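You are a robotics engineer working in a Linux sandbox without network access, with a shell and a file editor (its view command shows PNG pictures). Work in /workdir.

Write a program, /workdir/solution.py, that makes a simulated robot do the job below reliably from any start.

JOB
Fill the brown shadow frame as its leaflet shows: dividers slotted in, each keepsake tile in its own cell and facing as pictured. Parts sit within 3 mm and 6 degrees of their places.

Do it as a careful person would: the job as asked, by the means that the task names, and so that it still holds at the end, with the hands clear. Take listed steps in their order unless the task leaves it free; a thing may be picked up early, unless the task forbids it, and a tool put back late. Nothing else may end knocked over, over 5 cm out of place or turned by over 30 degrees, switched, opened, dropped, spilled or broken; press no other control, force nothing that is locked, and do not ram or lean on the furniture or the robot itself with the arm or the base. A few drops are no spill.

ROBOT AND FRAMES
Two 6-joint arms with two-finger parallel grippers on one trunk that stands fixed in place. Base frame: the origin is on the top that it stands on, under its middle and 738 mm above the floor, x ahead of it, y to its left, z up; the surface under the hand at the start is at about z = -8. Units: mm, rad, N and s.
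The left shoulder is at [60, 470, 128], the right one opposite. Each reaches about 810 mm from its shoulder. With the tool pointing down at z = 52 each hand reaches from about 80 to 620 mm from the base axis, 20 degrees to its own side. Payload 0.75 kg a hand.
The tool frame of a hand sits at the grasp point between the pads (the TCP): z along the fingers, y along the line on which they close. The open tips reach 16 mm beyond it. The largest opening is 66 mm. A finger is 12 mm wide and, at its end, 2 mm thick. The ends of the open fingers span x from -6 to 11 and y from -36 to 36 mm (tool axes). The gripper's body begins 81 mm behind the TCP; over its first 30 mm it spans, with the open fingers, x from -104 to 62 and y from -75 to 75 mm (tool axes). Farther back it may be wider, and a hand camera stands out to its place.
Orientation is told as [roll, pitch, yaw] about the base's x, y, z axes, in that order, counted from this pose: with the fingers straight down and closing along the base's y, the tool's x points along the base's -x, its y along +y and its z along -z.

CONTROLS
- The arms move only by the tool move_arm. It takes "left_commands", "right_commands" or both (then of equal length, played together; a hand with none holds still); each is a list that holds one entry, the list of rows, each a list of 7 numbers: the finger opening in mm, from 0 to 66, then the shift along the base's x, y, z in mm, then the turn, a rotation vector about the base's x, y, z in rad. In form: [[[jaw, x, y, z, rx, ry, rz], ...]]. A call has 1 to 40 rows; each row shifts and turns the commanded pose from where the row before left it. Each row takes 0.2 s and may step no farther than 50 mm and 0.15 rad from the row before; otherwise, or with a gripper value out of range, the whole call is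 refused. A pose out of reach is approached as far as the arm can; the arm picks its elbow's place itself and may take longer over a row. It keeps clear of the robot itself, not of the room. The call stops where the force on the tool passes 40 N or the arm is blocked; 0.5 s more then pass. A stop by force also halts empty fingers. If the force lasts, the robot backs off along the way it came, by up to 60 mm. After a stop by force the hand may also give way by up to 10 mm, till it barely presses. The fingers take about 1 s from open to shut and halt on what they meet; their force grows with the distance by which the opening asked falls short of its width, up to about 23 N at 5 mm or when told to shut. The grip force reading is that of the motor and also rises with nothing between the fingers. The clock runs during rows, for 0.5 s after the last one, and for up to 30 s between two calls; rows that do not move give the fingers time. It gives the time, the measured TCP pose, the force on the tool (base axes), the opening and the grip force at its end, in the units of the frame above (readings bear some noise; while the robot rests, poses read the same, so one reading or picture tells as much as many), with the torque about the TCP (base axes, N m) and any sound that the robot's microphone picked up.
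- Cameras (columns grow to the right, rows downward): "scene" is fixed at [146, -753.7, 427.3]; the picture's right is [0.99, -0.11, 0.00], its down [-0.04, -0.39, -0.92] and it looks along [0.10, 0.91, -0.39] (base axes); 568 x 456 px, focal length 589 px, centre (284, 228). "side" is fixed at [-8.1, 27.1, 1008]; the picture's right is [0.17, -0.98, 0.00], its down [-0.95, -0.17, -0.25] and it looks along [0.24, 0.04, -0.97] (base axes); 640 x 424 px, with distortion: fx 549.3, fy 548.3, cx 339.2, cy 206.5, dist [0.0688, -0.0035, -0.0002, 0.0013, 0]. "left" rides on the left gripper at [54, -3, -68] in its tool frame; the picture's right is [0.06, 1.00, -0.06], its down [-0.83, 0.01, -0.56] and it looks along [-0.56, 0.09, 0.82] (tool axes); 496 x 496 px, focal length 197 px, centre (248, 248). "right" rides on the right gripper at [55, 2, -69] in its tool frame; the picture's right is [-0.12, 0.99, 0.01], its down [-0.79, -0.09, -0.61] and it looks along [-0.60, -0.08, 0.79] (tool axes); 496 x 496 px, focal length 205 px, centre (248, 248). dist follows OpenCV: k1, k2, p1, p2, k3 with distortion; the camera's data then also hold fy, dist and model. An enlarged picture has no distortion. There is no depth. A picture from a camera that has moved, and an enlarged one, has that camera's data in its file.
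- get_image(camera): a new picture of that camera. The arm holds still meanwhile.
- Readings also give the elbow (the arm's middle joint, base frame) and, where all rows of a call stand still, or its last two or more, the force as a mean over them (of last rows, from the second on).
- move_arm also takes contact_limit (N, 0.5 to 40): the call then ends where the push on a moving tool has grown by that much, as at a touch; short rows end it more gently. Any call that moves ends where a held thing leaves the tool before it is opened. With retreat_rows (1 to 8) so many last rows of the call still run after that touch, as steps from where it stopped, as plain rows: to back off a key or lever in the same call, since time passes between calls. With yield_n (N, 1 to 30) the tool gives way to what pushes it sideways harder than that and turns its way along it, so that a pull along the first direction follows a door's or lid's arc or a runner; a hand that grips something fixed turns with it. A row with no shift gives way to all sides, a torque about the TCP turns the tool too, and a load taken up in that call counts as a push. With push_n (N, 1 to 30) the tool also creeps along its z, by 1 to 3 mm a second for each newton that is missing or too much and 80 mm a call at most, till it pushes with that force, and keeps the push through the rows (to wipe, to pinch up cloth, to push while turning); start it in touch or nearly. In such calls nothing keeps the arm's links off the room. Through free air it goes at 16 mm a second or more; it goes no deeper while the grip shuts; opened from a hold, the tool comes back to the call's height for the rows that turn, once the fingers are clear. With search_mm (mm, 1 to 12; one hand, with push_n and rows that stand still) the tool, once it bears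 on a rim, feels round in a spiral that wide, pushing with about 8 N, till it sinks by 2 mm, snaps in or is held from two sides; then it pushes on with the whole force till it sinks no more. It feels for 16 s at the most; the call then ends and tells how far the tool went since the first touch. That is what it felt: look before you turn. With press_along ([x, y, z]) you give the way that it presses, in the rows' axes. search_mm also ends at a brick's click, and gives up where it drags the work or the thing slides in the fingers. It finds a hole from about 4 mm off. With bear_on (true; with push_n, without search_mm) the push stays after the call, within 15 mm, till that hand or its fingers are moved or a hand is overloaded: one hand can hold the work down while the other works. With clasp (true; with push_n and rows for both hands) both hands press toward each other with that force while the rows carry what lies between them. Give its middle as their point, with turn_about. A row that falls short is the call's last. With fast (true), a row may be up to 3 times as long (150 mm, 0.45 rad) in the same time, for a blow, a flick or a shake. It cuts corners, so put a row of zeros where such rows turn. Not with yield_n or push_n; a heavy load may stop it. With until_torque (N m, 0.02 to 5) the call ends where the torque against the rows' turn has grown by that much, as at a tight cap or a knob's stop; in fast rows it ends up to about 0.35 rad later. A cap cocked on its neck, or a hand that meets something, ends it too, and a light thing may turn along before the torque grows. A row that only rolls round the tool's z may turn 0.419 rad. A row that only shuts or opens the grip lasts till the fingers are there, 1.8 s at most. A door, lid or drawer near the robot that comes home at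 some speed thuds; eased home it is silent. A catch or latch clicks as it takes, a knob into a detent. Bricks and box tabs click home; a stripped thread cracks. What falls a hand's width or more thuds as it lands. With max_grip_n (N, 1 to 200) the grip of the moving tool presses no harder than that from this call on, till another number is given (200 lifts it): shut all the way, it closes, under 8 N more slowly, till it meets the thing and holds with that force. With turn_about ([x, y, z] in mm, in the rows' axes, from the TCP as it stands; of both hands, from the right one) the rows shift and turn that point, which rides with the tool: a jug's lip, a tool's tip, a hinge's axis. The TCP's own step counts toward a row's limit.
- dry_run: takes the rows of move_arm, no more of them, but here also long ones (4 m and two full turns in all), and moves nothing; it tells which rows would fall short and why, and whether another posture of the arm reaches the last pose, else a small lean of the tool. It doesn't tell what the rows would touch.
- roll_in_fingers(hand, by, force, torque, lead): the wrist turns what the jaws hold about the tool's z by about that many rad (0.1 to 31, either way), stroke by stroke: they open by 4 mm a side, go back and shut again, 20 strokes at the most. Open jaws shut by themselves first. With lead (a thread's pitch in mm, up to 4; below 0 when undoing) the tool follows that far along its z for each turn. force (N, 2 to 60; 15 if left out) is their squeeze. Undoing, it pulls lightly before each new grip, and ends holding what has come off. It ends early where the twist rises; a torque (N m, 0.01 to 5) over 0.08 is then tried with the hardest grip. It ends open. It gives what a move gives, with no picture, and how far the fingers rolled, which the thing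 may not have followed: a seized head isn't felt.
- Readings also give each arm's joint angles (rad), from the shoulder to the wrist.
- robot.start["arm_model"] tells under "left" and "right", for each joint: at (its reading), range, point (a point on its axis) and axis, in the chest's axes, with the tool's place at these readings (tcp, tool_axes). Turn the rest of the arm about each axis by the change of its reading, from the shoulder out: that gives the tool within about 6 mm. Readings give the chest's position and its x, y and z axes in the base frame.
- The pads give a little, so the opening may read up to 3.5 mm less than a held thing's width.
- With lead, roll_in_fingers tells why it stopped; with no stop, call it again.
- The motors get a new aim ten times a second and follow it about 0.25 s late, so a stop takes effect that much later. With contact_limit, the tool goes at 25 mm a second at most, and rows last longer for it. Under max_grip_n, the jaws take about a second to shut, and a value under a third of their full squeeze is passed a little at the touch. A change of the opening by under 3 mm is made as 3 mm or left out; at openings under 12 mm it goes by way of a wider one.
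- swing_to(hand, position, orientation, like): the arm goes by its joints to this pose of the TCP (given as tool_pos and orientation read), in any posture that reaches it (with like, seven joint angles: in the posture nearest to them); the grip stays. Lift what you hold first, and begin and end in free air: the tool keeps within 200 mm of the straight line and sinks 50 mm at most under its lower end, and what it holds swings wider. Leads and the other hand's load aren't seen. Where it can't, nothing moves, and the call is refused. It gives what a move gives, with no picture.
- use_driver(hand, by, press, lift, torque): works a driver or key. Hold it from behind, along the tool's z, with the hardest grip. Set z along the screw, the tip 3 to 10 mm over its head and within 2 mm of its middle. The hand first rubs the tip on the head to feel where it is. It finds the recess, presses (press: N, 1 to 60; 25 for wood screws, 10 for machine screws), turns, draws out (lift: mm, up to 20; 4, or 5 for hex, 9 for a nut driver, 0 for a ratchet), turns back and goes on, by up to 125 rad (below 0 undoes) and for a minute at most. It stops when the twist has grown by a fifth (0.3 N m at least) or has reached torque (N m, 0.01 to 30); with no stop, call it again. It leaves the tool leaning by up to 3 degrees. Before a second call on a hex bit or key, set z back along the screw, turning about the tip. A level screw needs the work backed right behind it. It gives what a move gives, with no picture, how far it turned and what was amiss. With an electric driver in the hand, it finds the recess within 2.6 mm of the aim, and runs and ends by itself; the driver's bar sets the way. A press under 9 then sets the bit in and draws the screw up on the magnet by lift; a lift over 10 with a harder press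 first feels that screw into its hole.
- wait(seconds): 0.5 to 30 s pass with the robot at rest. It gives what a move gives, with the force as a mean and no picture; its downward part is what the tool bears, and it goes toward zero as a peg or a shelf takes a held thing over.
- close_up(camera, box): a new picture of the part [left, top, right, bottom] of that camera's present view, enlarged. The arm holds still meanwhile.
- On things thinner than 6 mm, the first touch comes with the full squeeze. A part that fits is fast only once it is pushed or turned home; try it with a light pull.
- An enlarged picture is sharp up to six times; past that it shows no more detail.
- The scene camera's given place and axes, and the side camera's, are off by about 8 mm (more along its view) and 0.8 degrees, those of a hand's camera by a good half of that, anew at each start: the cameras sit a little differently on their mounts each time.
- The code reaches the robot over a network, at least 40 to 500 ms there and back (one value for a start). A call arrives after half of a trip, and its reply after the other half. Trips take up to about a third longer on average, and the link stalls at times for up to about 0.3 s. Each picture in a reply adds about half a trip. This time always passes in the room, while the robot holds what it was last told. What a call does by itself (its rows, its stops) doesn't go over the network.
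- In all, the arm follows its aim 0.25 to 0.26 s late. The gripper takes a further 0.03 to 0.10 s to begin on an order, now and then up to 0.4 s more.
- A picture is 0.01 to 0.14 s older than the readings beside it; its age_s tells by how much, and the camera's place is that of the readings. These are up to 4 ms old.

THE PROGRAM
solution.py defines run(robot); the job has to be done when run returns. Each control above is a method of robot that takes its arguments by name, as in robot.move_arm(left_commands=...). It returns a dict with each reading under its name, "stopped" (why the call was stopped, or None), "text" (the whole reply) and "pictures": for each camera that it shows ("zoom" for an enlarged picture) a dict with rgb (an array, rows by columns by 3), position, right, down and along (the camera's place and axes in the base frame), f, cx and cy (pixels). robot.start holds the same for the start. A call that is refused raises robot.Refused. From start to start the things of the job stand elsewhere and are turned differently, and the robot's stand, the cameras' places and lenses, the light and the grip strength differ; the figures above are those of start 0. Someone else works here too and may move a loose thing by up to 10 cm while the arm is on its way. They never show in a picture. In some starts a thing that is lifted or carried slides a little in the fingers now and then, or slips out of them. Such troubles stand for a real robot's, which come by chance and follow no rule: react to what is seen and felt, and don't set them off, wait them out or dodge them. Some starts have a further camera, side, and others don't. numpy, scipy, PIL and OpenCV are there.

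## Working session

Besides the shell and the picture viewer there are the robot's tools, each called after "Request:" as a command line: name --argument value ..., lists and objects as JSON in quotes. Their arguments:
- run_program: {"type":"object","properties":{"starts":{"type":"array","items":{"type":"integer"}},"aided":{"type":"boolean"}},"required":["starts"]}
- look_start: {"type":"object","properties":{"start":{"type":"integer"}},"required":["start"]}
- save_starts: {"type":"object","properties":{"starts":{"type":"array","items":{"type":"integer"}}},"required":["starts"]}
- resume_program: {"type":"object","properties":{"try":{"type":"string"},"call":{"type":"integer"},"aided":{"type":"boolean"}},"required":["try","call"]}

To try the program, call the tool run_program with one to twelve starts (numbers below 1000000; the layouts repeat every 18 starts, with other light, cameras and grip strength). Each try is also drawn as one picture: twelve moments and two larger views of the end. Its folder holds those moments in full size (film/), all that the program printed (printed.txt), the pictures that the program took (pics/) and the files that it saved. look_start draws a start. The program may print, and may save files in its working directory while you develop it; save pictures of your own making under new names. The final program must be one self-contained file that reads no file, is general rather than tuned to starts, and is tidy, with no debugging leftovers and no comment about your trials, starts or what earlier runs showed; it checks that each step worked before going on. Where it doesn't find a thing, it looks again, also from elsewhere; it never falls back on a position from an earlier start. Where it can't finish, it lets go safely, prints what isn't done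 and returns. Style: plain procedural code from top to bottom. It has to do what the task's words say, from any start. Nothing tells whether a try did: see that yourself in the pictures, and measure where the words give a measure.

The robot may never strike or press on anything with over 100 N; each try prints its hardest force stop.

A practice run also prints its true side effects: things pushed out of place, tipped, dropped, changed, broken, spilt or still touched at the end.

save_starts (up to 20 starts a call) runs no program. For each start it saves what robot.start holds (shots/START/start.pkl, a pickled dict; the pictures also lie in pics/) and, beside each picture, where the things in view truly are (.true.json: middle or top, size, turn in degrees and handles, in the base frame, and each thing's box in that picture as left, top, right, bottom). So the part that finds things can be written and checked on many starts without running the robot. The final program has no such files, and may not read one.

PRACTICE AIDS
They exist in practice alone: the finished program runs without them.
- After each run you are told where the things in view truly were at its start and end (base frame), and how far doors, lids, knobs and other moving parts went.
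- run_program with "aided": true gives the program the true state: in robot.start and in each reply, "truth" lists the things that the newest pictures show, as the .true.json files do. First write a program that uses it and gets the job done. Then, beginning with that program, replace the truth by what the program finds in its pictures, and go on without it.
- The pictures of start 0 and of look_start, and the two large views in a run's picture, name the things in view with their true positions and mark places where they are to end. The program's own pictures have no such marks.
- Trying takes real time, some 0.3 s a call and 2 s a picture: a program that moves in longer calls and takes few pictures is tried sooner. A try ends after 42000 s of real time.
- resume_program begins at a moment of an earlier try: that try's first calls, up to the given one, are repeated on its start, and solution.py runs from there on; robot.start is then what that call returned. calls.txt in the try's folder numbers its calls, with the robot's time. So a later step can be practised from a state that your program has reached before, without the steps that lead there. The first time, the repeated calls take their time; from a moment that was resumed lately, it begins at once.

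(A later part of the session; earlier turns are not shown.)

Request:
run_program --starts '[56,59,62,66,68,58,60,54,55,57,61,63]'

```text
start 56: the program ran to its end; ended at 1696 s after 770 calls; force stops 0; side effects: none; picture: runs/044_start56/film.png
truly, at the start (base frame, mm): shadow frame middle [329.0, 18.0, 7.0], turned -87.0 degrees; long divider middle [143.0, 287.0, 13.0], turned -85.0 degrees; short divider middle [238.0, 283.0, 13.0], turned 115.0 degrees; long divider middle [203.0, 270.0, 13.0], turned -89.0 degrees; short divider middle [278.0, 288.0, 13.0], turned 97.0 degrees; toy truck tile middle [160.0, 17.0, 12.0], turned -121.0 degrees; thread spool tile middle [221.0, -190.0, 15.0], turned 18.0 degrees; heart tile middle [470.0, -302.0, 11.0], turned 97.0 degrees; star tile middle [359.0, -381.0, 11.0], turned 41.0 degrees; photo block tile middle [434.0, -169.0, 11.0], turned -161.0 degrees; frame leaflet middle [554.0, 118.0, 123.0], turned -76.0 degrees; divider stand middle [218.0, 281.0, 2.0], turned -83.0 degrees; pink album page middle [287.0, -511.0, 14.0], turned -104.0 degrees
truly, at the end (base frame, mm): shadow frame middle [326.0, 16.0, 7.0], turned -86.0 degrees; long divider middle [303.0, 14.0, 10.0], turned -86.0 degrees; short divider middle [328.0, -13.0, 10.0], turned 4.0 degrees; long divider middle [349.0, 17.0, 10.0], turned -86.0 degrees; short divider middle [324.0, 45.0, 10.0], turned -177.0 degrees; toy truck tile middle [326.0, 17.0, 17.0], turned -87.0 degrees; thread spool tile middle [369.0, 76.0, 20.0], turned 94.0 degrees; heart tile middle [375.0, -40.0, 16.0], turned -86.0 degrees; star tile middle [277.0, 72.0, 16.0], turned -86.0 degrees; photo block tile middle [284.0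, -44.0, 16.0], turned -86.0 degrees; pink album page middle [287.0, -511.0, 14.0], turned -104.0 degrees; divider stand middle [212.0, 282.0, 2.0], turned -84.0 degrees; title cover middle [375.0, -534.0, 13.0], turned -104.0 degrees; yellow album page middle [463.0, -556.0, 14.0], turned -104.0 degrees; page rest middle [356.0, -607.0, 2.0], turned -104.0 degrees; back cover middle [250.0, -657.0, 30.0], turned -104.0 degrees
Not in the frame: spool tile.
r loL.? stLr loL.? shLr shL.? shLvr shL.? heR.? spR.............v spL.? trR.~? phR.? stR.?????????? pics 163 cpu 220

start 59: the program ran to its end; ended at 2841 s after 1100 calls; force stops 2, the hardest at 45 N; side effects: none; picture: runs/044_start59/film.png
truly, at the start (base frame, mm): shadow frame middle [170.0, 111.0, 10.0], turned -105.0 degrees; long divider middle [267.0, 342.0, 16.0], turned -86.0 degrees; short divider middle [352.0, 327.0, 16.0], turned 88.0 degrees; long divider middle [313.0, 328.0, 16.0], turned -92.0 degrees; short divider middle [391.0, 325.0, 16.0], turned 88.0 degrees; toy truck tile middle [163.0, -121.0, 15.0], turned -89.0 degrees; thread spool tile middle [336.0, -352.0, 17.0], turned -114.0 degrees; heart tile middle [412.0, -250.0, 14.0], turned -101.0 degrees; star tile middle [257.0, -138.0, 14.0], turned -178.0 degrees; photo block tile middle [36.0, -180.0, 14.0], turned -141.0 degrees; frame leaflet middle [494.0, 29.0, 122.0], turned -94.0 degrees; divider stand middle [332.0, 328.0, 5.0], turned -92.0 degrees
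truly, at the end (base frame, mm): shadow frame middle [302.0, 18.0, 10.0], turned 180.0 degrees; long divider middle [277.0, -16.0, 28.0], turned 88.0 degrees; short divider middle [298.0, -43.0, 29.0], turned -1.0 degrees; long divider middle [261.0, -28.0, 21.0], turned 87.0 degrees; short divider middle [299.0, 11.0, 21.0], turned -2.0 degrees; toy truck tile middle [163.0, -121.0, 15.0], turned -89.0 degrees; thread spool tile middle [336.0, -352.0, 17.0], turned -114.0 degrees; heart tile middle [412.0, -250.0, 14.0], turned -101.0 degrees; star tile middle [257.0, -138.0, 14.0], turned -178.0 degrees; photo block tile middle [36.0, -180.0, 14.0], turned -141.0 degrees; divider stand middle [325.0, 328.0, 5.0], turned -94.0 degrees; title cover middle [327.0, -487.0, 14.0], turned -93.0 degrees; pink album page middle [227.0, -482.0, 15.0], turned -93.0 degrees; yellow album page middle [426.0, -491.0, 15.0], turned -93.0 degrees; page rest middle [323.0, -564.0, 5.0], turned -93.0 degrees; back cover middle [221.0, -638.0, 31.0], turned -93.0 degrees
Not in the frame: long divider, long divider, short divider, short divider, spool tile, heart tile, truck tile, star tile, photo tile.
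r loL.? stLr loL.? shL...? shL...? shLvr shLrr[STOP stopped in row 9 (left hand): the f]vr shLr shL[STOP stopped in row 10 (left hand): the ]vr shLvrr??? pics 274 cpu 1256

start 62: the program ran to its end; ended at 2159 s after 1082 calls; force stops 0; side effects: none; picture: runs/044_start62/film.png
truly, at the start (base frame, mm): shadow frame middle [191.0, -27.0, 8.0], turned 173.0 degrees; long divider middle [274.0, 214.0, 13.0], turned -79.0 degrees; short divider middle [334.0, 229.0, 13.0], turned 109.0 degrees; long divider middle [314.0, 220.0, 13.0], turned -79.0 degrees; short divider middle [396.0, 243.0, 13.0], turned 107.0 degrees; toy truck tile middle [350.0, -161.0, 12.0], turned 120.0 degrees; thread spool tile middle [384.0, -390.0, 15.0], turned -48.0 degrees; heart tile middle [57.0, -152.0, 11.0], turned 45.0 degrees; star tile middle [174.0, -291.0, 11.0], turned -94.0 degrees; photo block tile middle [304.0, -255.0, 11.0], turned 109.0 degrees; divider stand middle [338.0, 226.0, 2.0], turned -73.0 degrees; frame leaflet middle [570.0, 74.0, 116.0], turned -82.0 degrees; pink album page middle [316.0, -533.0, 14.0], turned -124.0 degrees
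truly, at the end (base frame, mm): shadow frame middle [191.0, -27.0, 8.0], turned 173.0 degrees; long divider middle [193.0, -5.0, 10.0], turned -7.0 degrees; short divider middle [333.0, 4.0, -4.0], turned -90.0 degrees; long divider middle [188.0, -50.0, 10.0], turned -7.0 degrees; short divider middle [219.0, -31.0, 10.0], turned 83.0 degrees; toy truck tile middle [350.0, -161.0, 12.0], turned 120.0 degrees; thread spool tile middle [384.0, -390.0, 15.0], turned -48.0 degrees; heart tile middle [57.0, -152.0, 11.0], turned 45.0 degrees; star tile middle [174.0, -291.0, 11.0], turned -94.0 degrees; photo block tile middle [304.0, -255.0, 11.0], turned 109.0 degrees; pink album page middle [316.0, -533.0, 14.0], turned -124.0 degrees; title cover middle [387.0, -581.0, 12.0], turned -124.0 degrees; page rest middle [346.0, -641.0, 2.0], turned -124.0 degrees; back cover middle [234.0, -653.0, 30.0], turned -124.0 degrees; yellow album page middle [458.0, -630.0, 14.0], turned -124.0 degrees; teal album page middle [305.0, -702.0, 14.0], turned -124.0 degrees
Not in the frame: long divider, long divider, short divider, short divider, spool tile, heart tile, truck tile, star tile, photo tile.
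r stLr loL.? stLr loL.? shL.~? shLrrrv shRrrrv shLrrrv shLrrrv shRrrrv shRrrrv shRrrrv shLrrrv shRrrrv shLrrrv shLrrrv shL[STOP stopped in row 7 (left hand): the h]vrr??? pics 195 cpu 350

start 66: the program ran to its end; ended at 3952 s after 1536 calls; force stops 0; side effects: none; picture: runs/044_start66/film.png
truly, at the start (base frame, mm): shadow frame middle [334.0, 45.0, 6.0], turned -80.0 degrees; long divider middle [111.0, 236.0, 11.0], turned -86.0 degrees; short divider middle [183.0, 237.0, 11.0], turned -94.0 degrees; long divider middle [144.0, 237.0, 11.0], turned -80.0 degrees; short divider middle [221.0, 243.0, 11.0], turned 100.0 degrees; toy truck tile middle [408.0, -264.0, 10.0], turned 118.0 degrees; thread spool tile middle [171.0, -303.0, 13.0], turned 135.0 degrees; heart tile middle [309.0, -116.0, 9.0], turned 53.0 degrees; star tile middle [317.0, -333.0, 9.0], turned 106.0 degrees; photo block tile middle [107.0, 57.0, 9.0], turned -82.0 degrees; frame leaflet middle [535.0, 55.0, 118.0], turned -78.0 degrees; divider stand middle [164.0, 233.0, 0.0], turned -80.0 degrees; pink album page middle [352.0, -524.0, 12.0], turned -115.0 degrees; title cover middle [431.0, -562.0, 11.0], turned -115.0 degrees
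truly, at the end (base frame, mm): shadow frame middle [361.0, 85.0, 6.0], turned -79.0 degrees; long divider middle [382.0, 89.0, 8.0], turned -79.0 degrees; short divider middle [366.0, 58.0, 8.0], turned 11.0 degrees; long divider middle [339.0, 81.0, 8.0], turned -79.0 degrees; short divider middle [355.0, 113.0, 8.0], turned -169.0 degrees; toy truck tile middle [408.0, -264.0, 10.0], turned 118.0 degrees; thread spool tile middle [189.0, -1.0, 13.0], turned 180.0 degrees; heart tile middle [414.0, 39.0, 14.0], turned -79.0 degrees; star tile middle [317.0, -333.0, 9.0], turned 106.0 degrees; photo block tile middle [107.0, 57.0, 9.0], turned -82.0 degrees; pink album page middle [352.0, -524.0, 12.0], turned -115.0 degrees; divider stand middle [160.0, 233.0, 0.0], turned -80.0 degrees; title cover middle [431.0, -562.0, 11.0], turned -115.0 degrees; back cover middle [292.0, -649.0, 28.0], turned -115.0 degrees; page rest middle [402.0, -625.0, 1.0], turned -115.0 degrees; yellow album page middle [511.0, -600.0, 12.0], turned -115.0 degrees
Not in the frame: spool tile, truck tile, star tile, photo tile.
r loL.? stLr loL.? shL.? shLr shLvr shR[STOP stopped in row 7 (right hand): the ]vr shR[HEARD : thud][STOP stopped in row 6 (right hand): the ]vr shL.? heR.? spRrr[STOP stopped in row 5 (right hand): the ]v spLrrrv spLv spLv spLrrrv spLv spL[STOP stopped in row 8 (left hand): the h]v spLv spLv spLv spLv spLvr????? pics 342 cpu 1326

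start 68: the program ran to its end; ended at 992 s after 535 calls; force stops 0; side effects: none; picture: runs/044_start68/film.png
truly, at the start (base frame, mm): shadow frame middle [173.0, 32.0, 13.0], turned -5.0 degrees; long divider middle [109.0, 289.0, 19.0], turned -101.0 degrees; short divider middle [151.0, 244.0, 19.0], turned 72.0 degrees; long divider middle [136.0, 262.0, 19.0], turned -106.0 degrees; short divider middle [192.0, 230.0, 19.0], turned 72.0 degrees; toy truck tile middle [264.0, -168.0, 18.0], turned -178.0 degrees; thread spool tile middle [378.0, 92.0, 21.0], turned 80.0 degrees; heart tile middle [111.0, -173.0, 17.0], turned 166.0 degrees; star tile middle [263.0, -355.0, 17.0], turned -13.0 degrees; photo block tile middle [394.0, -148.0, 17.0], turned -80.0 degrees; pink album page middle [349.0, -491.0, 17.0], turned -93.0 degrees; title cover middle [440.0, -496.0, 16.0], turned -93.0 degrees; page rest middle [436.0, -572.0, 7.0], turned -93.0 degrees; yellow album page middle [530.0, -500.0, 17.0], turned -93.0 degrees; back cover middle [342.0, -643.0, 33.0], turned -93.0 degrees; teal album page middle [432.0, -648.0, 17.0], turned -93.0 degrees
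truly, at the end (base frame, mm): shadow frame middle [171.0, 33.0, 13.0], turned -5.0 degrees; long divider middle [172.0, 57.0, 16.0], turned -5.0 degrees; short divider middle [140.0, 36.0, 16.0], turned 85.0 degrees; long divider middle [168.0, 8.0, 16.0], turned -5.0 degrees; short divider middle [201.0, 30.0, 16.0], turned 85.0 degrees; toy truck tile middle [171.0, 34.0, 23.0], turned -5.0 degrees; thread spool tile middle [113.0, 86.0, 26.0], turned -5.0 degrees; heart tile middle [236.0, 76.0, 22.0], turned -5.0 degrees; star tile middle [105.0, -11.0, 22.0], turned -5.0 degrees; photo block tile middle [228.0, -20.0, 22.0], turned -5.0 degrees; pink album page middle [349.0, -491.0, 17.0], turned -93.0 degrees; title cover middle [440.0, -496.0, 16.0], turned -93.0 degrees; divider stand middle [128.0, 251.0, 7.0], turned -108.0 degrees; page rest middle [436.0, -572.0, 7.0], turned -93.0 degrees; yellow album page middle [530.0, -500.0, 17.0], turned -93.0 degrees; back cover middle [342.0, -643.0, 33.0], turned -93.0 degrees
Not in the frame: long divider.
r loL..? loL.? shL.? shL.? heR.? spL.? trR.? phR.? stR.?????????? pics 121 cpu 149

start 58: the program ran to its end; ended at 1199 s after 567 calls; force stops 0; side effects: none; picture: runs/044_start58/film.png
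truly, at the start (base frame, mm): shadow frame middle [246.0, 50.0, 14.0], turned 10.0 degrees; long divider middle [121.0, 327.0, 1.0], turned -116.0 degrees; short divider middle [232.0, 268.0, 20.0], turned 62.0 degrees; long divider middle [173.0, 304.0, 20.0], turned -114.0 degrees; short divider middle [269.0, 248.0, 20.0], turned 62.0 degrees; toy truck tile middle [323.0, -209.0, 19.0], turned 23.0 degrees; thread spool tile middle [226.0, -309.0, 22.0], turned 119.0 degrees; heart tile middle [211.0, -207.0, 18.0], turned 151.0 degrees; star tile middle [313.0, -71.0, 18.0], turned -83.0 degrees; photo block tile middle [351.0, -367.0, 18.0], turned 76.0 degrees; frame leaflet middle [534.0, 16.0, 123.0], turned -78.0 degrees; divider stand middle [213.0, 278.0, 8.0], turned -118.0 degrees
truly, at the end (base frame, mm): shadow frame middle [243.0, 50.0, 14.0], turned 10.0 degrees; long divider middle [239.0, 74.0, 17.0], turned -170.0 degrees; short divider middle [213.0, 45.0, 17.0], turned 100.0 degrees; long divider middle [247.0, 27.0, 17.0], turned 10.0 degrees; short divider middle [273.0, 56.0, 17.0], turned 100.0 degrees; toy truck tile middle [243.0, 50.0, 24.0], turned 9.0 degrees; thread spool tile middle [175.0, 86.0, 27.0], turned -170.0 degrees; heart tile middle [296.0, 109.0, 23.0], turned 10.0 degrees; star tile middle [191.0, -8.0, 23.0], turned 10.0 degrees; photo block tile middle [312.0, 13.0, 23.0], turned 10.0 degrees; pink album page middle [277.0, -488.0, 19.0], turned -94.0 degrees; divider stand middle [209.0, 280.0, 8.0], turned -118.0 degrees; title cover middle [373.0, -494.0, 18.0], turned -94.0 degrees; yellow album page middle [470.0, -499.0, 19.0], turned -94.0 degrees; page rest middle [369.0, -564.0, 8.0], turned -94.0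 degrees; back cover middle [268.0, -629.0, 35.0], turned -94.0 degrees
The frame is filled as its leaflet shows.
r loL.? loL.? shL.? shL.? heR..? spR.? trR.? phR.? stR.?????????? pics 125 cpu 148

start 60: the program ran to its end; ended at 1159 s after 601 calls; force stops 0; side effects: none; picture: runs/044_start60/film.png
truly, at the start (base frame, mm): shadow frame middle [188.0, 58.0, 4.0], turned 124.0 degrees; long divider middle [6.0, 254.0, -7.0], turned -66.0 degrees; short divider middle [113.0, 284.0, 9.0], turned 93.0 degrees; long divider middle [59.0, 286.0, 9.0], turned -70.0 degrees; short divider middle [149.0, 295.0, 9.0], turned 107.0 degrees; toy truck tile middle [258.0, -308.0, 8.0], turned -27.0 degrees; thread spool tile middle [227.0, -89.0, 10.0], turned -53.0 degrees; heart tile middle [116.0, -88.0, 7.0], turned 169.0 degrees; star tile middle [58.0, -337.0, 7.0], turned -91.0 degrees; photo block tile middle [257.0, -220.0, 7.0], turned -180.0 degrees; frame leaflet middle [461.0, 68.0, 119.0], turned -66.0 degrees; divider stand middle [95.0, 279.0, -1.0], turned -73.0 degrees
truly, at the end (base frame, mm): shadow frame middle [190.0, 39.0, 4.0], turned 124.0 degrees; long divider middle [172.0, 27.0, 6.0], turned 125.0 degrees; short divider middle [175.0, 61.0, 6.0], turned 34.0 degrees; long divider middle [207.0, 51.0, 6.0], turned -56.0 degrees; short divider middle [205.0, 17.0, 6.0], turned 34.0 degrees; toy truck tile middle [189.0, 39.0, 12.0], turned 124.0 degrees; thread spool tile middle [185.0, -28.0, 15.0], turned -55.0 degrees; heart tile middle [125.0, 59.0, 12.0], turned 124.0 degrees; star tile middle [255.0, 19.0, 12.0], turned 124.0 degrees; photo block tile middle [194.0, 106.0, 12.0], turned 125.0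 degrees; pink album page middle [291.0, -515.0, 10.0], turned -81.0 degrees; title cover middle [385.0, -501.0, 9.0], turned -81.0 degrees; yellow album page middle [480.0, -486.0, 10.0], turned -81.0 degrees; divider stand middle [95.0, 279.0, -1.0], turned -73.0 degrees; page rest middle [396.0, -574.0, -1.0], turned -81.0 degrees; back cover middle [313.0, -661.0, 26.0], turned -81.0 degrees
The frame is filled as its leaflet shows.
r loL.? loL....~? shL.~? shL.? heR.? spR.? trR.? phR..? stR.?????????? pics 129 cpu 148

start 54: the program ran to its end; ended at 1042 s after 573 calls; force stops 0; side effects: none; picture: runs/044_start54/film.png
truly, at the start (base frame, mm): shadow frame middle [232.0, -112.0, 6.0], turned 130.0 degrees; long divider middle [255.0, 340.0, 11.0], turned -110.0 degrees; short divider middle [314.0, 314.0, 11.0], turned 73.0 degrees; long divider middle [295.0, 317.0, 11.0], turned -114.0 degrees; short divider middle [353.0, 302.0, 11.0], turned 73.0 degrees; toy truck tile middle [160.0, 180.0, 10.0], turned 142.0 degrees; thread spool tile middle [314.0, 130.0, 13.0], turned 77.0 degrees; heart tile middle [429.0, -220.0, 9.0], turned -64.0 degrees; star tile middle [345.0, 40.0, 9.0], turned 77.0 degrees; photo block tile middle [304.0, -237.0, 9.0], turned 66.0 degrees; divider stand middle [295.0, 320.0, 0.0], turned -107.0 degrees; frame leaflet middle [553.0, 166.0, 120.0], turned -75.0 degrees; yellow album page middle [441.0, -435.0, 11.0], turned -75.0 degrees; title cover middle [355.0, -459.0, 10.0], turned -75.0 degrees
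truly, at the end (base frame, mm): shadow frame middle [230.0, -112.0, 6.0], turned 129.0 degrees; long divider middle [247.0, -98.0, 8.0], turned -51.0 degrees; short divider middle [248.0, -134.0, 8.0], turned 39.0 degrees; long divider middle [212.0, -126.0, 8.0], turned 129.0 degrees; short divider middle [212.0, -90.0, 8.0], turned -141.0 degrees; toy truck tile middle [230.0, -113.0, 15.0], turned 129.0 degrees; thread spool tile middle [231.0, -186.0, 18.0], turned 129.0 degrees; heart tile middle [159.0, -96.0, 14.0], turned 130.0 degrees; star tile middle [300.0, -128.0, 14.0], turned 129.0 degrees; photo block tile middle [229.0, -40.0, 14.0], turned 130.0 degrees; title cover middle [355.0, -459.0, 10.0], turned -75.0 degrees; pink album page middle [269.0, -482.0, 11.0], turned -75.0 degrees; divider stand middle [289.0, 322.0, 0.0], turned -107.0 degrees; yellow album page middle [441.0, -435.0, 11.0], turned -75.0 degrees; page rest middle [373.0, -526.0, 0.0], turned -75.0 degrees; frame leaflet middle [553.0, 166.0, 120.0], turned -75.0 degrees
The frame is filled as its leaflet shows.
r loL..? loL.? shLvr shR.? shL.? heR.? spR.? trL.~~? phR.? stR.?????????? pics 125 cpu 161

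start 55: the program ran to its end; ended at 1055 s after 549 calls; force stops 0; side effects: none; picture: runs/044_start55/film.png
truly, at the start (base frame, mm): shadow frame middle [194.0, 36.0, 14.0], turned 14.0 degrees; long divider middle [177.0, 243.0, 19.0], turned -57.0 degrees; short divider middle [250.0, 290.0, 20.0], turned 123.0 degrees; long divider middle [213.0, 266.0, 19.0], turned -57.0 degrees; short divider middle [286.0, 313.0, 20.0], turned 136.0 degrees; toy truck tile middle [322.0, -186.0, 18.0], turned 9.0 degrees; thread spool tile middle [354.0, -294.0, 21.0], turned 73.0 degrees; heart tile middle [247.0, -330.0, 17.0], turned -117.0 degrees; star tile middle [411.0, -23.0, 17.0], turned -47.0 degrees; photo block tile middle [504.0, -176.0, 17.0], turned -15.0 degrees; frame leaflet middle [547.0, 76.0, 123.0], turned -77.0 degrees; divider stand middle [231.0, 278.0, 8.0], turned -57.0 degrees
truly, at the end (base frame, mm): shadow frame middle [193.0, 33.0, 14.0], turned 14.0 degrees; long divider middle [187.0, 56.0, 16.0], turned 14.0 degrees; short divider middle [223.0, 40.0, 16.0], turned 104.0 degrees; long divider middle [198.0, 9.0, 16.0], turned 14.0 degrees; short divider middle [163.0, 25.0, 16.0], turned 104.0 degrees; toy truck tile middle [192.0, 33.0, 24.0], turned 14.0 degrees; thread spool tile middle [121.0, 66.0, 27.0], turned -166.0 degrees; heart tile middle [241.0, 95.0, 23.0], turned 15.0 degrees; star tile middle [144.0, -28.0, 23.0], turned 14.0 degrees; photo block tile middle [264.0, 1.0, 23.0], turned 14.0 degrees; divider stand middle [225.0, 274.0, 8.0], turned -57.0 degrees; pink album page middle [375.0, -518.0, 18.0], turned -94.0 degrees; title cover middle [472.0, -525.0, 16.0], turned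 -94.0 degrees; page rest middle [466.0, -604.0, 7.0], turned -94.0 degrees; back cover middle [365.0, -676.0, 34.0], turned -94.0 degrees; yellow album page middle [568.0, -531.0, 18.0], turned -94.0 degrees
The frame is filled as its leaflet shows.
r loL..~? loL.? shL.? shL.~? heR.? spR.? trR.? phR.? stR.?????????? pics 123 cpu 152

start 57: the program ran to its end; ended at 1075 s after 564 calls; force stops 0; side effects: none; picture: runs/044_start57/film.png
truly, at the start (base frame, mm): shadow frame middle [309.0, 76.0, 4.0], turned -54.0 degrees; long divider middle [244.0, 339.0, 10.0], turned -57.0 degrees; short divider middle [316.0, 360.0, 10.0], turned 105.0 degrees; long divider middle [290.0, 372.0, 10.0], turned -76.0 degrees; short divider middle [353.0, 370.0, 10.0], turned 105.0 degrees; toy truck tile middle [216.0, -164.0, 9.0], turned 166.0 degrees; thread spool tile middle [361.0, -101.0, 11.0], turned -84.0 degrees; heart tile middle [333.0, -279.0, 8.0], turned 106.0 degrees; star tile middle [297.0, -148.0, 8.0], turned 3.0 degrees; photo block tile middle [398.0, -198.0, 8.0], turned -162.0 degrees; frame leaflet middle [580.0, 139.0, 120.0], turned -86.0 degrees; divider stand middle [298.0, 355.0, -1.0], turned -75.0 degrees; title cover middle [339.0, -432.0, 10.0], turned -91.0 degrees
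truly, at the end (base frame, mm): shadow frame middle [306.0, 74.0, 4.0], turned -55.0 degrees; long divider middle [289.0, 61.0, 7.0], turned -55.0 degrees; short divider middle [290.0, 96.0, 7.0], turned -145.0 degrees; long divider middle [324.0, 86.0, 7.0], turned -55.0 degrees; short divider middle [322.0, 52.0, 7.0], turned -145.0 degrees; toy truck tile middle [307.0, 74.0, 13.0], turned -55.0 degrees; thread spool tile middle [311.0, 143.0, 16.0], turned -55.0 degrees; heart tile middle [373.0, 55.0, 12.0], turned -55.0 degrees; star tile middle [239.0, 94.0, 12.0], turned -55.0 degrees; photo block tile middle [302.0, 4.0, 12.0], turned -55.0 degrees; divider stand middle [296.0, 355.0, -1.0], turned -75.0 degrees; title cover middle [339.0, -432.0, 10.0], turned -91.0 degrees; pink album page middle [252.0, -431.0, 11.0], turned -91.0 degrees; yellow album page middle [425.0, -433.0, 11.0], turned -91.0 degrees; page rest middle [338.0, -509.0, 0.0], turned -91.0 degrees; back cover middle [250.0, -584.0, 27.0], turned -91.0 degrees
The frame is filled as its leaflet shows.
r loL.? loL.? shL...? shL.? heR.? spL.? trR.? phR.? stR..?????????? pics 124 cpu 149

start 61: the program ran to its end; ended at 1111 s after 539 calls; force stops 0; side effects: none; picture: runs/044_start61/film.png
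truly, at the start (base frame, mm): shadow frame middle [245.0, 93.0, 9.0], turned -65.0 degrees; long divider middle [2.0, 263.0, 15.0], turned -95.0 degrees; short divider middle [69.0, 246.0, 15.0], turned 85.0 degrees; long divider middle [28.0, 250.0, 15.0], turned -95.0 degrees; short divider middle [110.0, 243.0, 15.0], turned 85.0 degrees; toy truck tile middle [505.0, -214.0, 14.0], turned 122.0 degrees; thread spool tile middle [251.0, -227.0, 16.0], turned 179.0 degrees; heart tile middle [311.0, -111.0, 13.0], turned 39.0 degrees; star tile middle [225.0, -152.0, 13.0], turned -140.0 degrees; photo block tile middle [122.0, 6.0, 13.0], turned 39.0 degrees; frame leaflet middle [460.0, 221.0, 126.0], turned -68.0 degrees; divider stand middle [48.0, 248.0, 3.0], turned -95.0 degrees
truly, at the end (base frame, mm): shadow frame middle [242.0, 90.0, 9.0], turned -64.0 degrees; long divider middle [262.0, 100.0, 12.0], turned -64.0 degrees; short divider middle [229.0, 116.0, 12.0], turned -154.0 degrees; long divider middle [220.0, 80.0, 12.0], turned -64.0 degrees; short divider middle [254.0, 63.0, 12.0], turned -155.0 degrees; toy truck tile middle [241.0, 89.0, 19.0], turned -64.0 degrees; thread spool tile middle [258.0, 164.0, 21.0], turned 116.0 degrees; heart tile middle [308.0, 57.0, 18.0], turned -64.0 degrees; star tile middle [174.0, 122.0, 18.0], turned -64.0 degrees; photo block tile middle [225.0, 17.0, 18.0], turned -64.0 degrees; pink album page middle [281.0, -427.0, 13.0], turned -72.0 degrees; title cover middle [362.0, -401.0, 12.0], turned -72.0 degrees; frame leaflet middle [460.0, 221.0, 126.0], turned -68.0 degrees; yellow album page middle [443.0, -375.0, 13.0], turned -72.0 degrees; page rest middle [385.0, -472.0, 3.0], turned -72.0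 degrees; back cover middle [327.0, -570.0, 29.0], turned -72.0 degrees
The frame is filled as its leaflet shows.
r loL.? loL..? shL.? shL.? heR.? spR.? trR.? phR.? stR.?????????? pics 121 cpu 148

start 63: the program ran to its end; ended at 1026 s after 574 calls; force stops 0; side effects: none; picture: runs/044_start63/film.png
truly, at the start (base frame, mm): shadow frame middle [217.0, 81.0, 11.0], turned -86.0 degrees; long divider middle [172.0, 261.0, 16.0], turned -76.0 degrees; short divider middle [244.0, 279.0, 16.0], turned 104.0 degrees; long divider middle [192.0, 265.0, 16.0], turned -77.0 degrees; short divider middle [280.0, 288.0, 16.0], turned 104.0 degrees; toy truck tile middle [369.0, -119.0, 15.0], turned 70.0 degrees; thread spool tile middle [100.0, -49.0, 18.0], turned 0.0 degrees; heart tile middle [388.0, -245.0, 14.0], turned -5.0 degrees; star tile middle [256.0, -189.0, 14.0], turned 161.0 degrees; photo block tile middle [318.0, -397.0, 14.0], turned 6.0 degrees; frame leaflet middle [520.0, 153.0, 124.0], turned -90.0 degrees; divider stand middle [226.0, 274.0, 6.0], turned -76.0 degrees
truly, at the end (base frame, mm): shadow frame middle [207.0, 75.0, 11.0], turned -86.0 degrees; long divider middle [186.0, 74.0, 13.0], turned -86.0 degrees; short divider middle [206.0, 101.0, 13.0], turned -176.0 degrees; long divider middle [228.0, 77.0, 13.0], turned -86.0 degrees; short divider middle [209.0, 49.0, 13.0], turned -176.0 degrees; toy truck tile middle [207.0, 75.0, 20.0], turned -86.0 degrees; thread spool tile middle [246.0, 130.0, 22.0], turned 94.0 degrees; heart tile middle [253.0, 25.0, 19.0], turned -86.0 degrees; star tile middle [162.0, 125.0, 19.0], turned -86.0 degrees; photo block tile middle [169.0, 20.0, 19.0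], turned -86.0 degrees; divider stand middle [223.0, 274.0, 6.0], turned -75.0 degrees; title cover middle [358.0, -554.0, 15.0], turned -80.0 degrees; pink album page middle [262.0, -572.0, 16.0], turned -80.0 degrees; yellow album page middle [453.0, -537.0, 16.0], turned -80.0 degrees; frame leaflet middle [520.0, 153.0, 124.0], turned -90.0 degrees; page rest middle [371.0, -625.0, 6.0], turned -80.0 degrees
The frame is filled as its leaflet shows.
r loL.? loL.? shL..? shL.? heR.? spL spL.? trR.? phR.? stR.~?????????? pics 131 cpu 155
```

```bash
cd /workdir && ls && wc -l src/*.py && ls runs | tail -15 && wc -l runs/044_start*/log.txt
```

```text
build.py
dev
m.py
mont.py
pics
runs
shots
solution.py
src
start0
tr.py
v
   79 src/10_geometry.py
  216 src/20_arm.py
  138 src/30_shapes.py
  242 src/40_vision.py
   83 src/45_scanning.py
   84 src/50_calib.py
   74 src/60_moves.py
  236 src/65_finding.py
  167 src/70_grips.py
  192 src/75_handling.py
  154 src/80_inserting.py
  125 src/90_main.py
 1790 total
041_start2
042_start2
043_start12
044_start54
044_start55
044_start56
044_start57
044_start58
044_start59
044_start60
044_start61
044_start62
044_start63
044_start66
044_start68
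   230 runs/044_start54/log.txt
   223 runs/044_start55/log.txt
   318 runs/044_start56/log.txt
   225 runs/044_start57/log.txt
   226 runs/044_start58/log.txt
   190 runs/044_start59/log.txt
   236 runs/044_start60/log.txt
   220 runs/044_start61/log.txt
   266 runs/044_start62/log.txt
   222 runs/044_start63/log.txt
   345 runs/044_start66/log.txt
   221 runs/044_start68/log.txt
  2922 total
```

```bash
cd /workdir && cat src/80_inserting.py src/90_main.py
```

```text
# ---------------------------------------------------------------- inserting

DITHER = [(0, 0), (0, 0), (0, 0), (0.6, 0), (-0.6, 0), (0, 0.6), (0, -0.6), (0, 0), (1.1, 0.5), (-1.1, -0.5), (0.5, -1.1),
          (-0.5, 1.1), (0, 0)]


def feet(part):
    half = (HALF_LENGTH[part["kind"]], 1.5) if part["kind"] in HALF_LENGTH else (26.2, 20.2)
    return grid((-half[0], half[0]), (-half[1], half[1]), (0,)) * part["scale"]


def over_seat(world, move, height, aside=(0, 0)):
    """The tool pose that holds the part at a height over its seat."""
    return world["frame"]["pose"] @ move["seat"] @ shift(*aside, height) @ inv(move["held"])


def foot_offsets(world, part, seat):
    return apply(inv(world["frame"]["pose"] @ seat) @ part["pose"], feet(part)) - feet(part)


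def height_over_seat(world, move):
    return foot_offsets(world, held_part(move), move["seat"])[:, 2].max()


def watch(world, move):
    """Bring the free hand to where it sees the whole divider over its seat from the side."""
    helper, place = move["arm"]["other"], world["frame"]["pose"] @ move["seat"] @ shift(0, 0, 30)
    target, ends, options = place[:3, 3], apply(place, feet(move["part"])), []
    hand = apply(over_seat(world, move, 18), HAND[:, :3])
    for bearing, far, high in grid(helper["side"] * QUARTER + np.linspace(-1.3, 1.3, 13), (230, 290, 350), (150, 210)):
        eye = target + (far * np.cos(bearing), far * np.sin(bearing), high)
        hidden = (norm(np.cross(hand[:, None] - eye, unit(ends - eye)), axis=2) < HAND[:, 3:] + 10).any()
        goal = facing(helper, eye, target, bearing + np.pi)
        if clearance(world, goal) > 20 and (apply(goal, HAND[:, :3])[:, 2] - HAND[:, 3]).min() > world["table"] + 80:
            options.append((2 * np.cos(bearing - yaw_of(place)) ** 4 + far / 300 + 2 * hidden, goal))
    goals = [goal for _, goal in sorted(options, key=lambda option: option[0]) if joints_for(helper, goal) is not None]
    return any(travel(world, helper, goal) for goal in goals if arm_room(world, helper, joints_for(helper, goal)) > 12)


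def register(world, views):
    """Measure the frame in the first view, and correct the other cameras to agree. Gives the views that show it."""
    frame, good = world["frame"], []
    for view in views:
        start = dict(frame, pose=levelled(world, frame["pose"]))
        doubt, reach = ((3, 3, 3, 0.01, 0.01, 0.03), 12) if good else ((3, 3, 1.5, 0.005, 0.005, 0.03), 7)
        seen = locate([view], start, others_of(world, frame), doubt, reach, 0.04)
        log("    frame", view["n"], round(seen["score"], 2), seen["count"], d6(seen["pose"], frame["pose"]))  # DEV
        if seen["score"] < 0.55 or seen["count"] < 50:
            break
        if good:
            view["pose"] = frame["pose"] @ inv(seen["pose"]) @ view["pose"]
        else:
            frame["pose"] = seen["pose"]
        good.append(view)
    return good


def look_down(move):
    held_part(move)
    return look(move["arm"], apply(tool_pose(move["arm"]), grid((-15, 85), (-55, 55), (25,))))


def sight(world, move, watched, margin):
    """Measure the frame and the held part against each other. Tells whether the frame was seen."""
    arm, part = move["arm"], move["part"]
    views = [look_down(move)]
    if watched:
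        views.append(look(arm["other"], np.vstack([corners(world["frame"]), corners(part)]), 6))
    views = register(world, views)
    if views:
        measure_hold(world, move, views if part["kind"] in HALF_LENGTH else [look(arm, corners(part))], margin)
    log("  sight", d6(part["pose"], world["frame"]["pose"] @ move["seat"]), "held", d6(move["held"] @ np.eye(4), inv(move["grip"])))  # DEV
    return bool(views)


def sink(world, move, aside):
    """Take a part that has entered its seat down to the floor, rocking it where it sticks."""
    stalls = 0
    for _ in range(12):
        height = height_over_seat(world, move)
        if height < 1.2 or stalls > (4 if height > 3.5 else 1):
            break
        if not lower(move["arm"], over_seat(world, move, max(height - 8 - stalls, -3), aside), 0.003 * stalls):
            return False
        stalls = stalls + 1 if height_over_seat(world, move) > height - 2 else 0
        log("  sink", stalls, d6(move["part"]["pose"], world["frame"]["pose"] @ move["seat"]), move["arm"]["force"])  # DEV
    return height_over_seat(world, move) < 6


def insert(world, move):
    """Line the held part up over its seat and lower it; where it lands on an edge, lift it and try again."""
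    arm, part = move["arm"], move["part"]
    rim, watched = (RIM - FLOOR) * world["scale"], None
    for _ in range(3):
        if not (travel(world, arm, over_seat(world, move, rim + HOVER)) and holds(move)):
            return False
        if register(world, [look_down(move)]):
            watched = part["kind"] in HALF_LENGTH and watch(world, move)
            glide(arm, over_seat(world, move, rim + 12), 12)
            settle(arm, over_seat(world, move, rim + 6), apply(move["held"], feet(part)), (2, 2), 3)
            seen = sight(world, move, watched, 0 if watched else 0.08)
            for aside in DITHER:
                if not (seen and holds(move)):
                    break
                settle(arm, over_seat(world, move, rim + 3, aside), apply(move["held"], feet(part)), (0.55, 1.2), 9)
                log("  peck", aside, STEPS[-1][1], d6(held_part(move)["pose"], world["frame"]["pose"] @ move["seat"]))  # DEV
                lower(arm, over_seat(world, move, rim - 6, aside))
                seen = sight(world, move, watched, 0.08)
                if height_over_seat(world, move) < rim - 3 and sink(world, move, aside):
                    return True
            if seen:
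                return False
        if not relocate(world, world["frame"], [arm]):
            return False
    return False


def look_into_frame(world):
    """Two views of the frame from different sides, both in agreement with its pose."""
    frame = world["frame"]
    for _ in range(2):
        across = max((frame["pose"][:3, :3] @ (65, y, 0) for y in (-65, 65)), key=lambda way: abs(way[1]))
        views = [visit(world, corners(frame), side * across + (-20, 0, 280), 10) for side in (-1, 1)]
        views = register(world, [view for view in views if view])
        if views or not relocate(world, frame):
            break
    return views


def is_seated(world, views, part, seat):
    """Measure a part that was let go in the frame, and tell whether it sits in its seat."""
    starts = [world["frame"]["pose"] @ seat @ shift(0, 0, height) for height in (0, 5, 11)] + [part["pose"]]
    fits = [fit(views, dict(part, pose=start), others_of(world, part), (2, 2, 4, 0.03, 0.05, 0.03), 5) for start in starts]
    found = max(fits, key=lambda fitted: fitted["score"] + 0.05 * (fitted is fits[0]))
    part["pose"], part["sure"] = found["pose"], found["score"] > 0.4
    log("seated?", part["kind"], views and views[0]["n"], np.array([f["score"] for f in fits]), d6(found["pose"], world["frame"]["pose"] @ seat))  # DEV
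    return part["sure"] and np.abs(foot_offsets(world, part, seat)).max() < 3


def build_in(world, part, seat):
    """From now on the part belongs to the frame's model: it hides and colours, but its edges aren't fitted."""
    frame = world["frame"]
    within = inv(placement(frame)) @ placement(part)
    frame["shape"] = frame["shape"] + [dict(piece, frame=within @ piece["frame"], edges=np.zeros((0, 6))) for piece in part["shape"]]
    world["loose"] = [thing for thing in world["loose"] if thing is not part]
    world["built"].append((part, seat))


def still_seated(world):
    """The kinds of those parts that a last look shows in their seats."""
    views, frame = look_into_frame(world), dict(world["frame"], shape=SHAPES["frame"])
    built = [(dict(part, pose=frame["pose"] @ seat), seat) for part, seat in world["built"]]
    apart = dict(world, frame=frame, loose=world["loose"] + [part for part, _ in built])
    return [part["kind"] for part, seat in built if is_seated(apart, views, part, seat)]
# ---------------------------------------------------------------- the job


def make_world(robot):
    left, right = make_arm(robot, "left"), make_arm(robot, "right")
    left["other"], right["other"] = right, left
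    return dict(arms=dict(left=left, right=right), holding={}, gap=35, table=-5.0, scale=1.0, frame=None, stand=None,
                leaflet=None, plan=None, loose=[], built=[], stuck=[], tried=[], surveys=0)


def get_bearings(world):
    """Find the frame, read the leaflet, and see where the stand and the tiles are. Tells whether all that worked."""
    for _ in range(4):
        views = survey(world) if world["frame"] else find_frame(world)
        if not views:
            continue
        if not world["plan"]:
            world["leaflet"] = find_leaflet(world, views)
            world["plan"] = world["leaflet"] and read_leaflet(world)
        world["stand"] = world["plan"] and find_stand(world, views)
        if world["stand"]:
            world["loose"] = [tile for kind in BASE_COLOURS for tile in spot_tile(world, views, kind)[:1]]
            return True
    return False


def steps_of(world):
    """What goes where, in the leaflet's order. A part that is the same both ways round has two seats."""
    steps = [("long", shift(0, side * GROOVE_Y, FLOOR)) for side in (-1, 1)]
    steps += [("short", shift(side * GROOVE_X, 0, FLOOR) @ spin(0, 0, QUARTER)) for side in (-1, 1)]
    steps += [(kind, reading["seat"]) for kind, reading in world["plan"].items()]
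    steps = [(kind, pose(seat[:3, :3], seat[:3, 3] * world["scale"])) for kind, seat in steps]
    return [(kind, [seat, seat @ HALF_TURN] if kind in ("long", "short", "spool") else [seat]) for kind, seat in steps]


def empty_hands(world):
    """Put what the hands still hold on the bare table. A divider that may be upside down is leant over, to lie flat."""
    for move in list(world["holding"].values()):
        if has_snapped(move):
            move.update(shut=move["arm"]["opening"], posture=spin(0.5 * (move["posture"][2, 2] < 0.1), 0, 0) @ move["posture"])
        if not holds(move):
            held_part(move)
        park(world, move["arm"]["other"])
        set_down(world, move, [place @ move["posture"] for place in free_places(world, move["part"])])


def plan_passing(world, part, places):
    """The grips of both hands for passing a flat divider to the one that then reaches one of these places, or None."""
    options = [option for arm in world["arms"].values() for option in grip_options(world, part, [arm])[:3]]
    plans = ((giving, plan_taking(world, giving, places)) for giving in sorted(options, key=lambda option: option["cost"]))
    return next((plan for plan in plans if plan[1]), None)


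def stand_up(world, part, places):
    """Pass a flat divider to the other hand; one that is hemmed in or leans is only lifted. Gives a move to its seat, or None."""
    level = abs(part["pose"][2, 2]) < 0.15
    direct = level and plan_passing(world, part, places)
    passing = level and (direct or plan_passing(world, part, free_places(world, part)[:8]))
    if passing:
        return passing[1] if pick(world, passing[0]) and hand_over(world, *passing) and direct else None
    part["sure"] = False
    for option in grip_options(world, part)[:1]:
        pick(world, option)
    return None


def fetch(world, kind, seats):
    """Get a part of this kind into a hand that can reach its seat. Gives that move, or None if it takes another go."""
    parts = find_dividers(world, kind) if kind in HALF_LENGTH else find_tile(world, kind)
    places = [world["frame"]["pose"] @ seat for seat in seats]
    dump(world, (kind, seats, parts))  # DEV
    astray = [part for part in parts if lies_over(middle_of(part), world["frame"], 0)]
    jammed = [part for part in parts if is_jammed(world, part)]
    parts = astray[:1] or [part for part in parts if not is_flat(part) and not is_jammed(world, part)] or jammed or parts[:1]
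    if not parts:
        return None
    strokes = [stroke for part in jammed if parts is jammed for stroke in plan_strokes(world, part)]
    if strokes:
        loosen(world, min(strokes, key=lambda stroke: stroke["cost"]))
        return None
    if is_flat(parts[0]):
        return stand_up(world, parts[0], places)
    options = [option for part in parts for option in grip_options(world, part)]
    move = best_move(world, options, places)
    if options and (not move or move["cost"] > min(option["cost"] for option in options) + 6) and relay(world, options, places):
        return None
    return move if move and pick(world, move) else None


def put_in(world, kind, seats):
    """Bring a part of this kind to its seat, trying again in other ways till it is seen to sit there."""
    world["tried"] = []
    for _ in range(12):
        move = fetch(world, kind, seats)
        if move:
            move["seat"] = inv(world["frame"]["pose"]) @ move["place"]
            if insert(world, move):
                let_go(world, move)
                if is_seated(world, look_into_frame(world), move["part"], move["seat"]):
                    build_in(world, move["part"], move["seat"])
                    return True
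        empty_hands(world)
    return False


def run(robot):
    world = make_world(robot)
    undone = ["long", "long", "short", "short"] + list(BASE_COLOURS)
    try:
        if get_bearings(world):
            for kind, seats in steps_of(world):
                if not put_in(world, kind, seats):
                    break
            for kind in still_seated(world):
                undone.remove(kind)
        else:
            print("The frame, its leaflet or the dividers' stand could not be made out.")
    except robot.Refused as refusal:
        print("The robot refused a call:", refusal)
    empty_hands(world)
    for arm in 2 * list(world["arms"].values()):
        park(world, arm)
    names = [kind + (" divider" if kind in HALF_LENGTH else " tile") for kind in undone]
    print("Not in the frame: " + ", ".join(names) + "." if names else "The frame is filled as its leaflet shows.")
    summary()  # DEV
```

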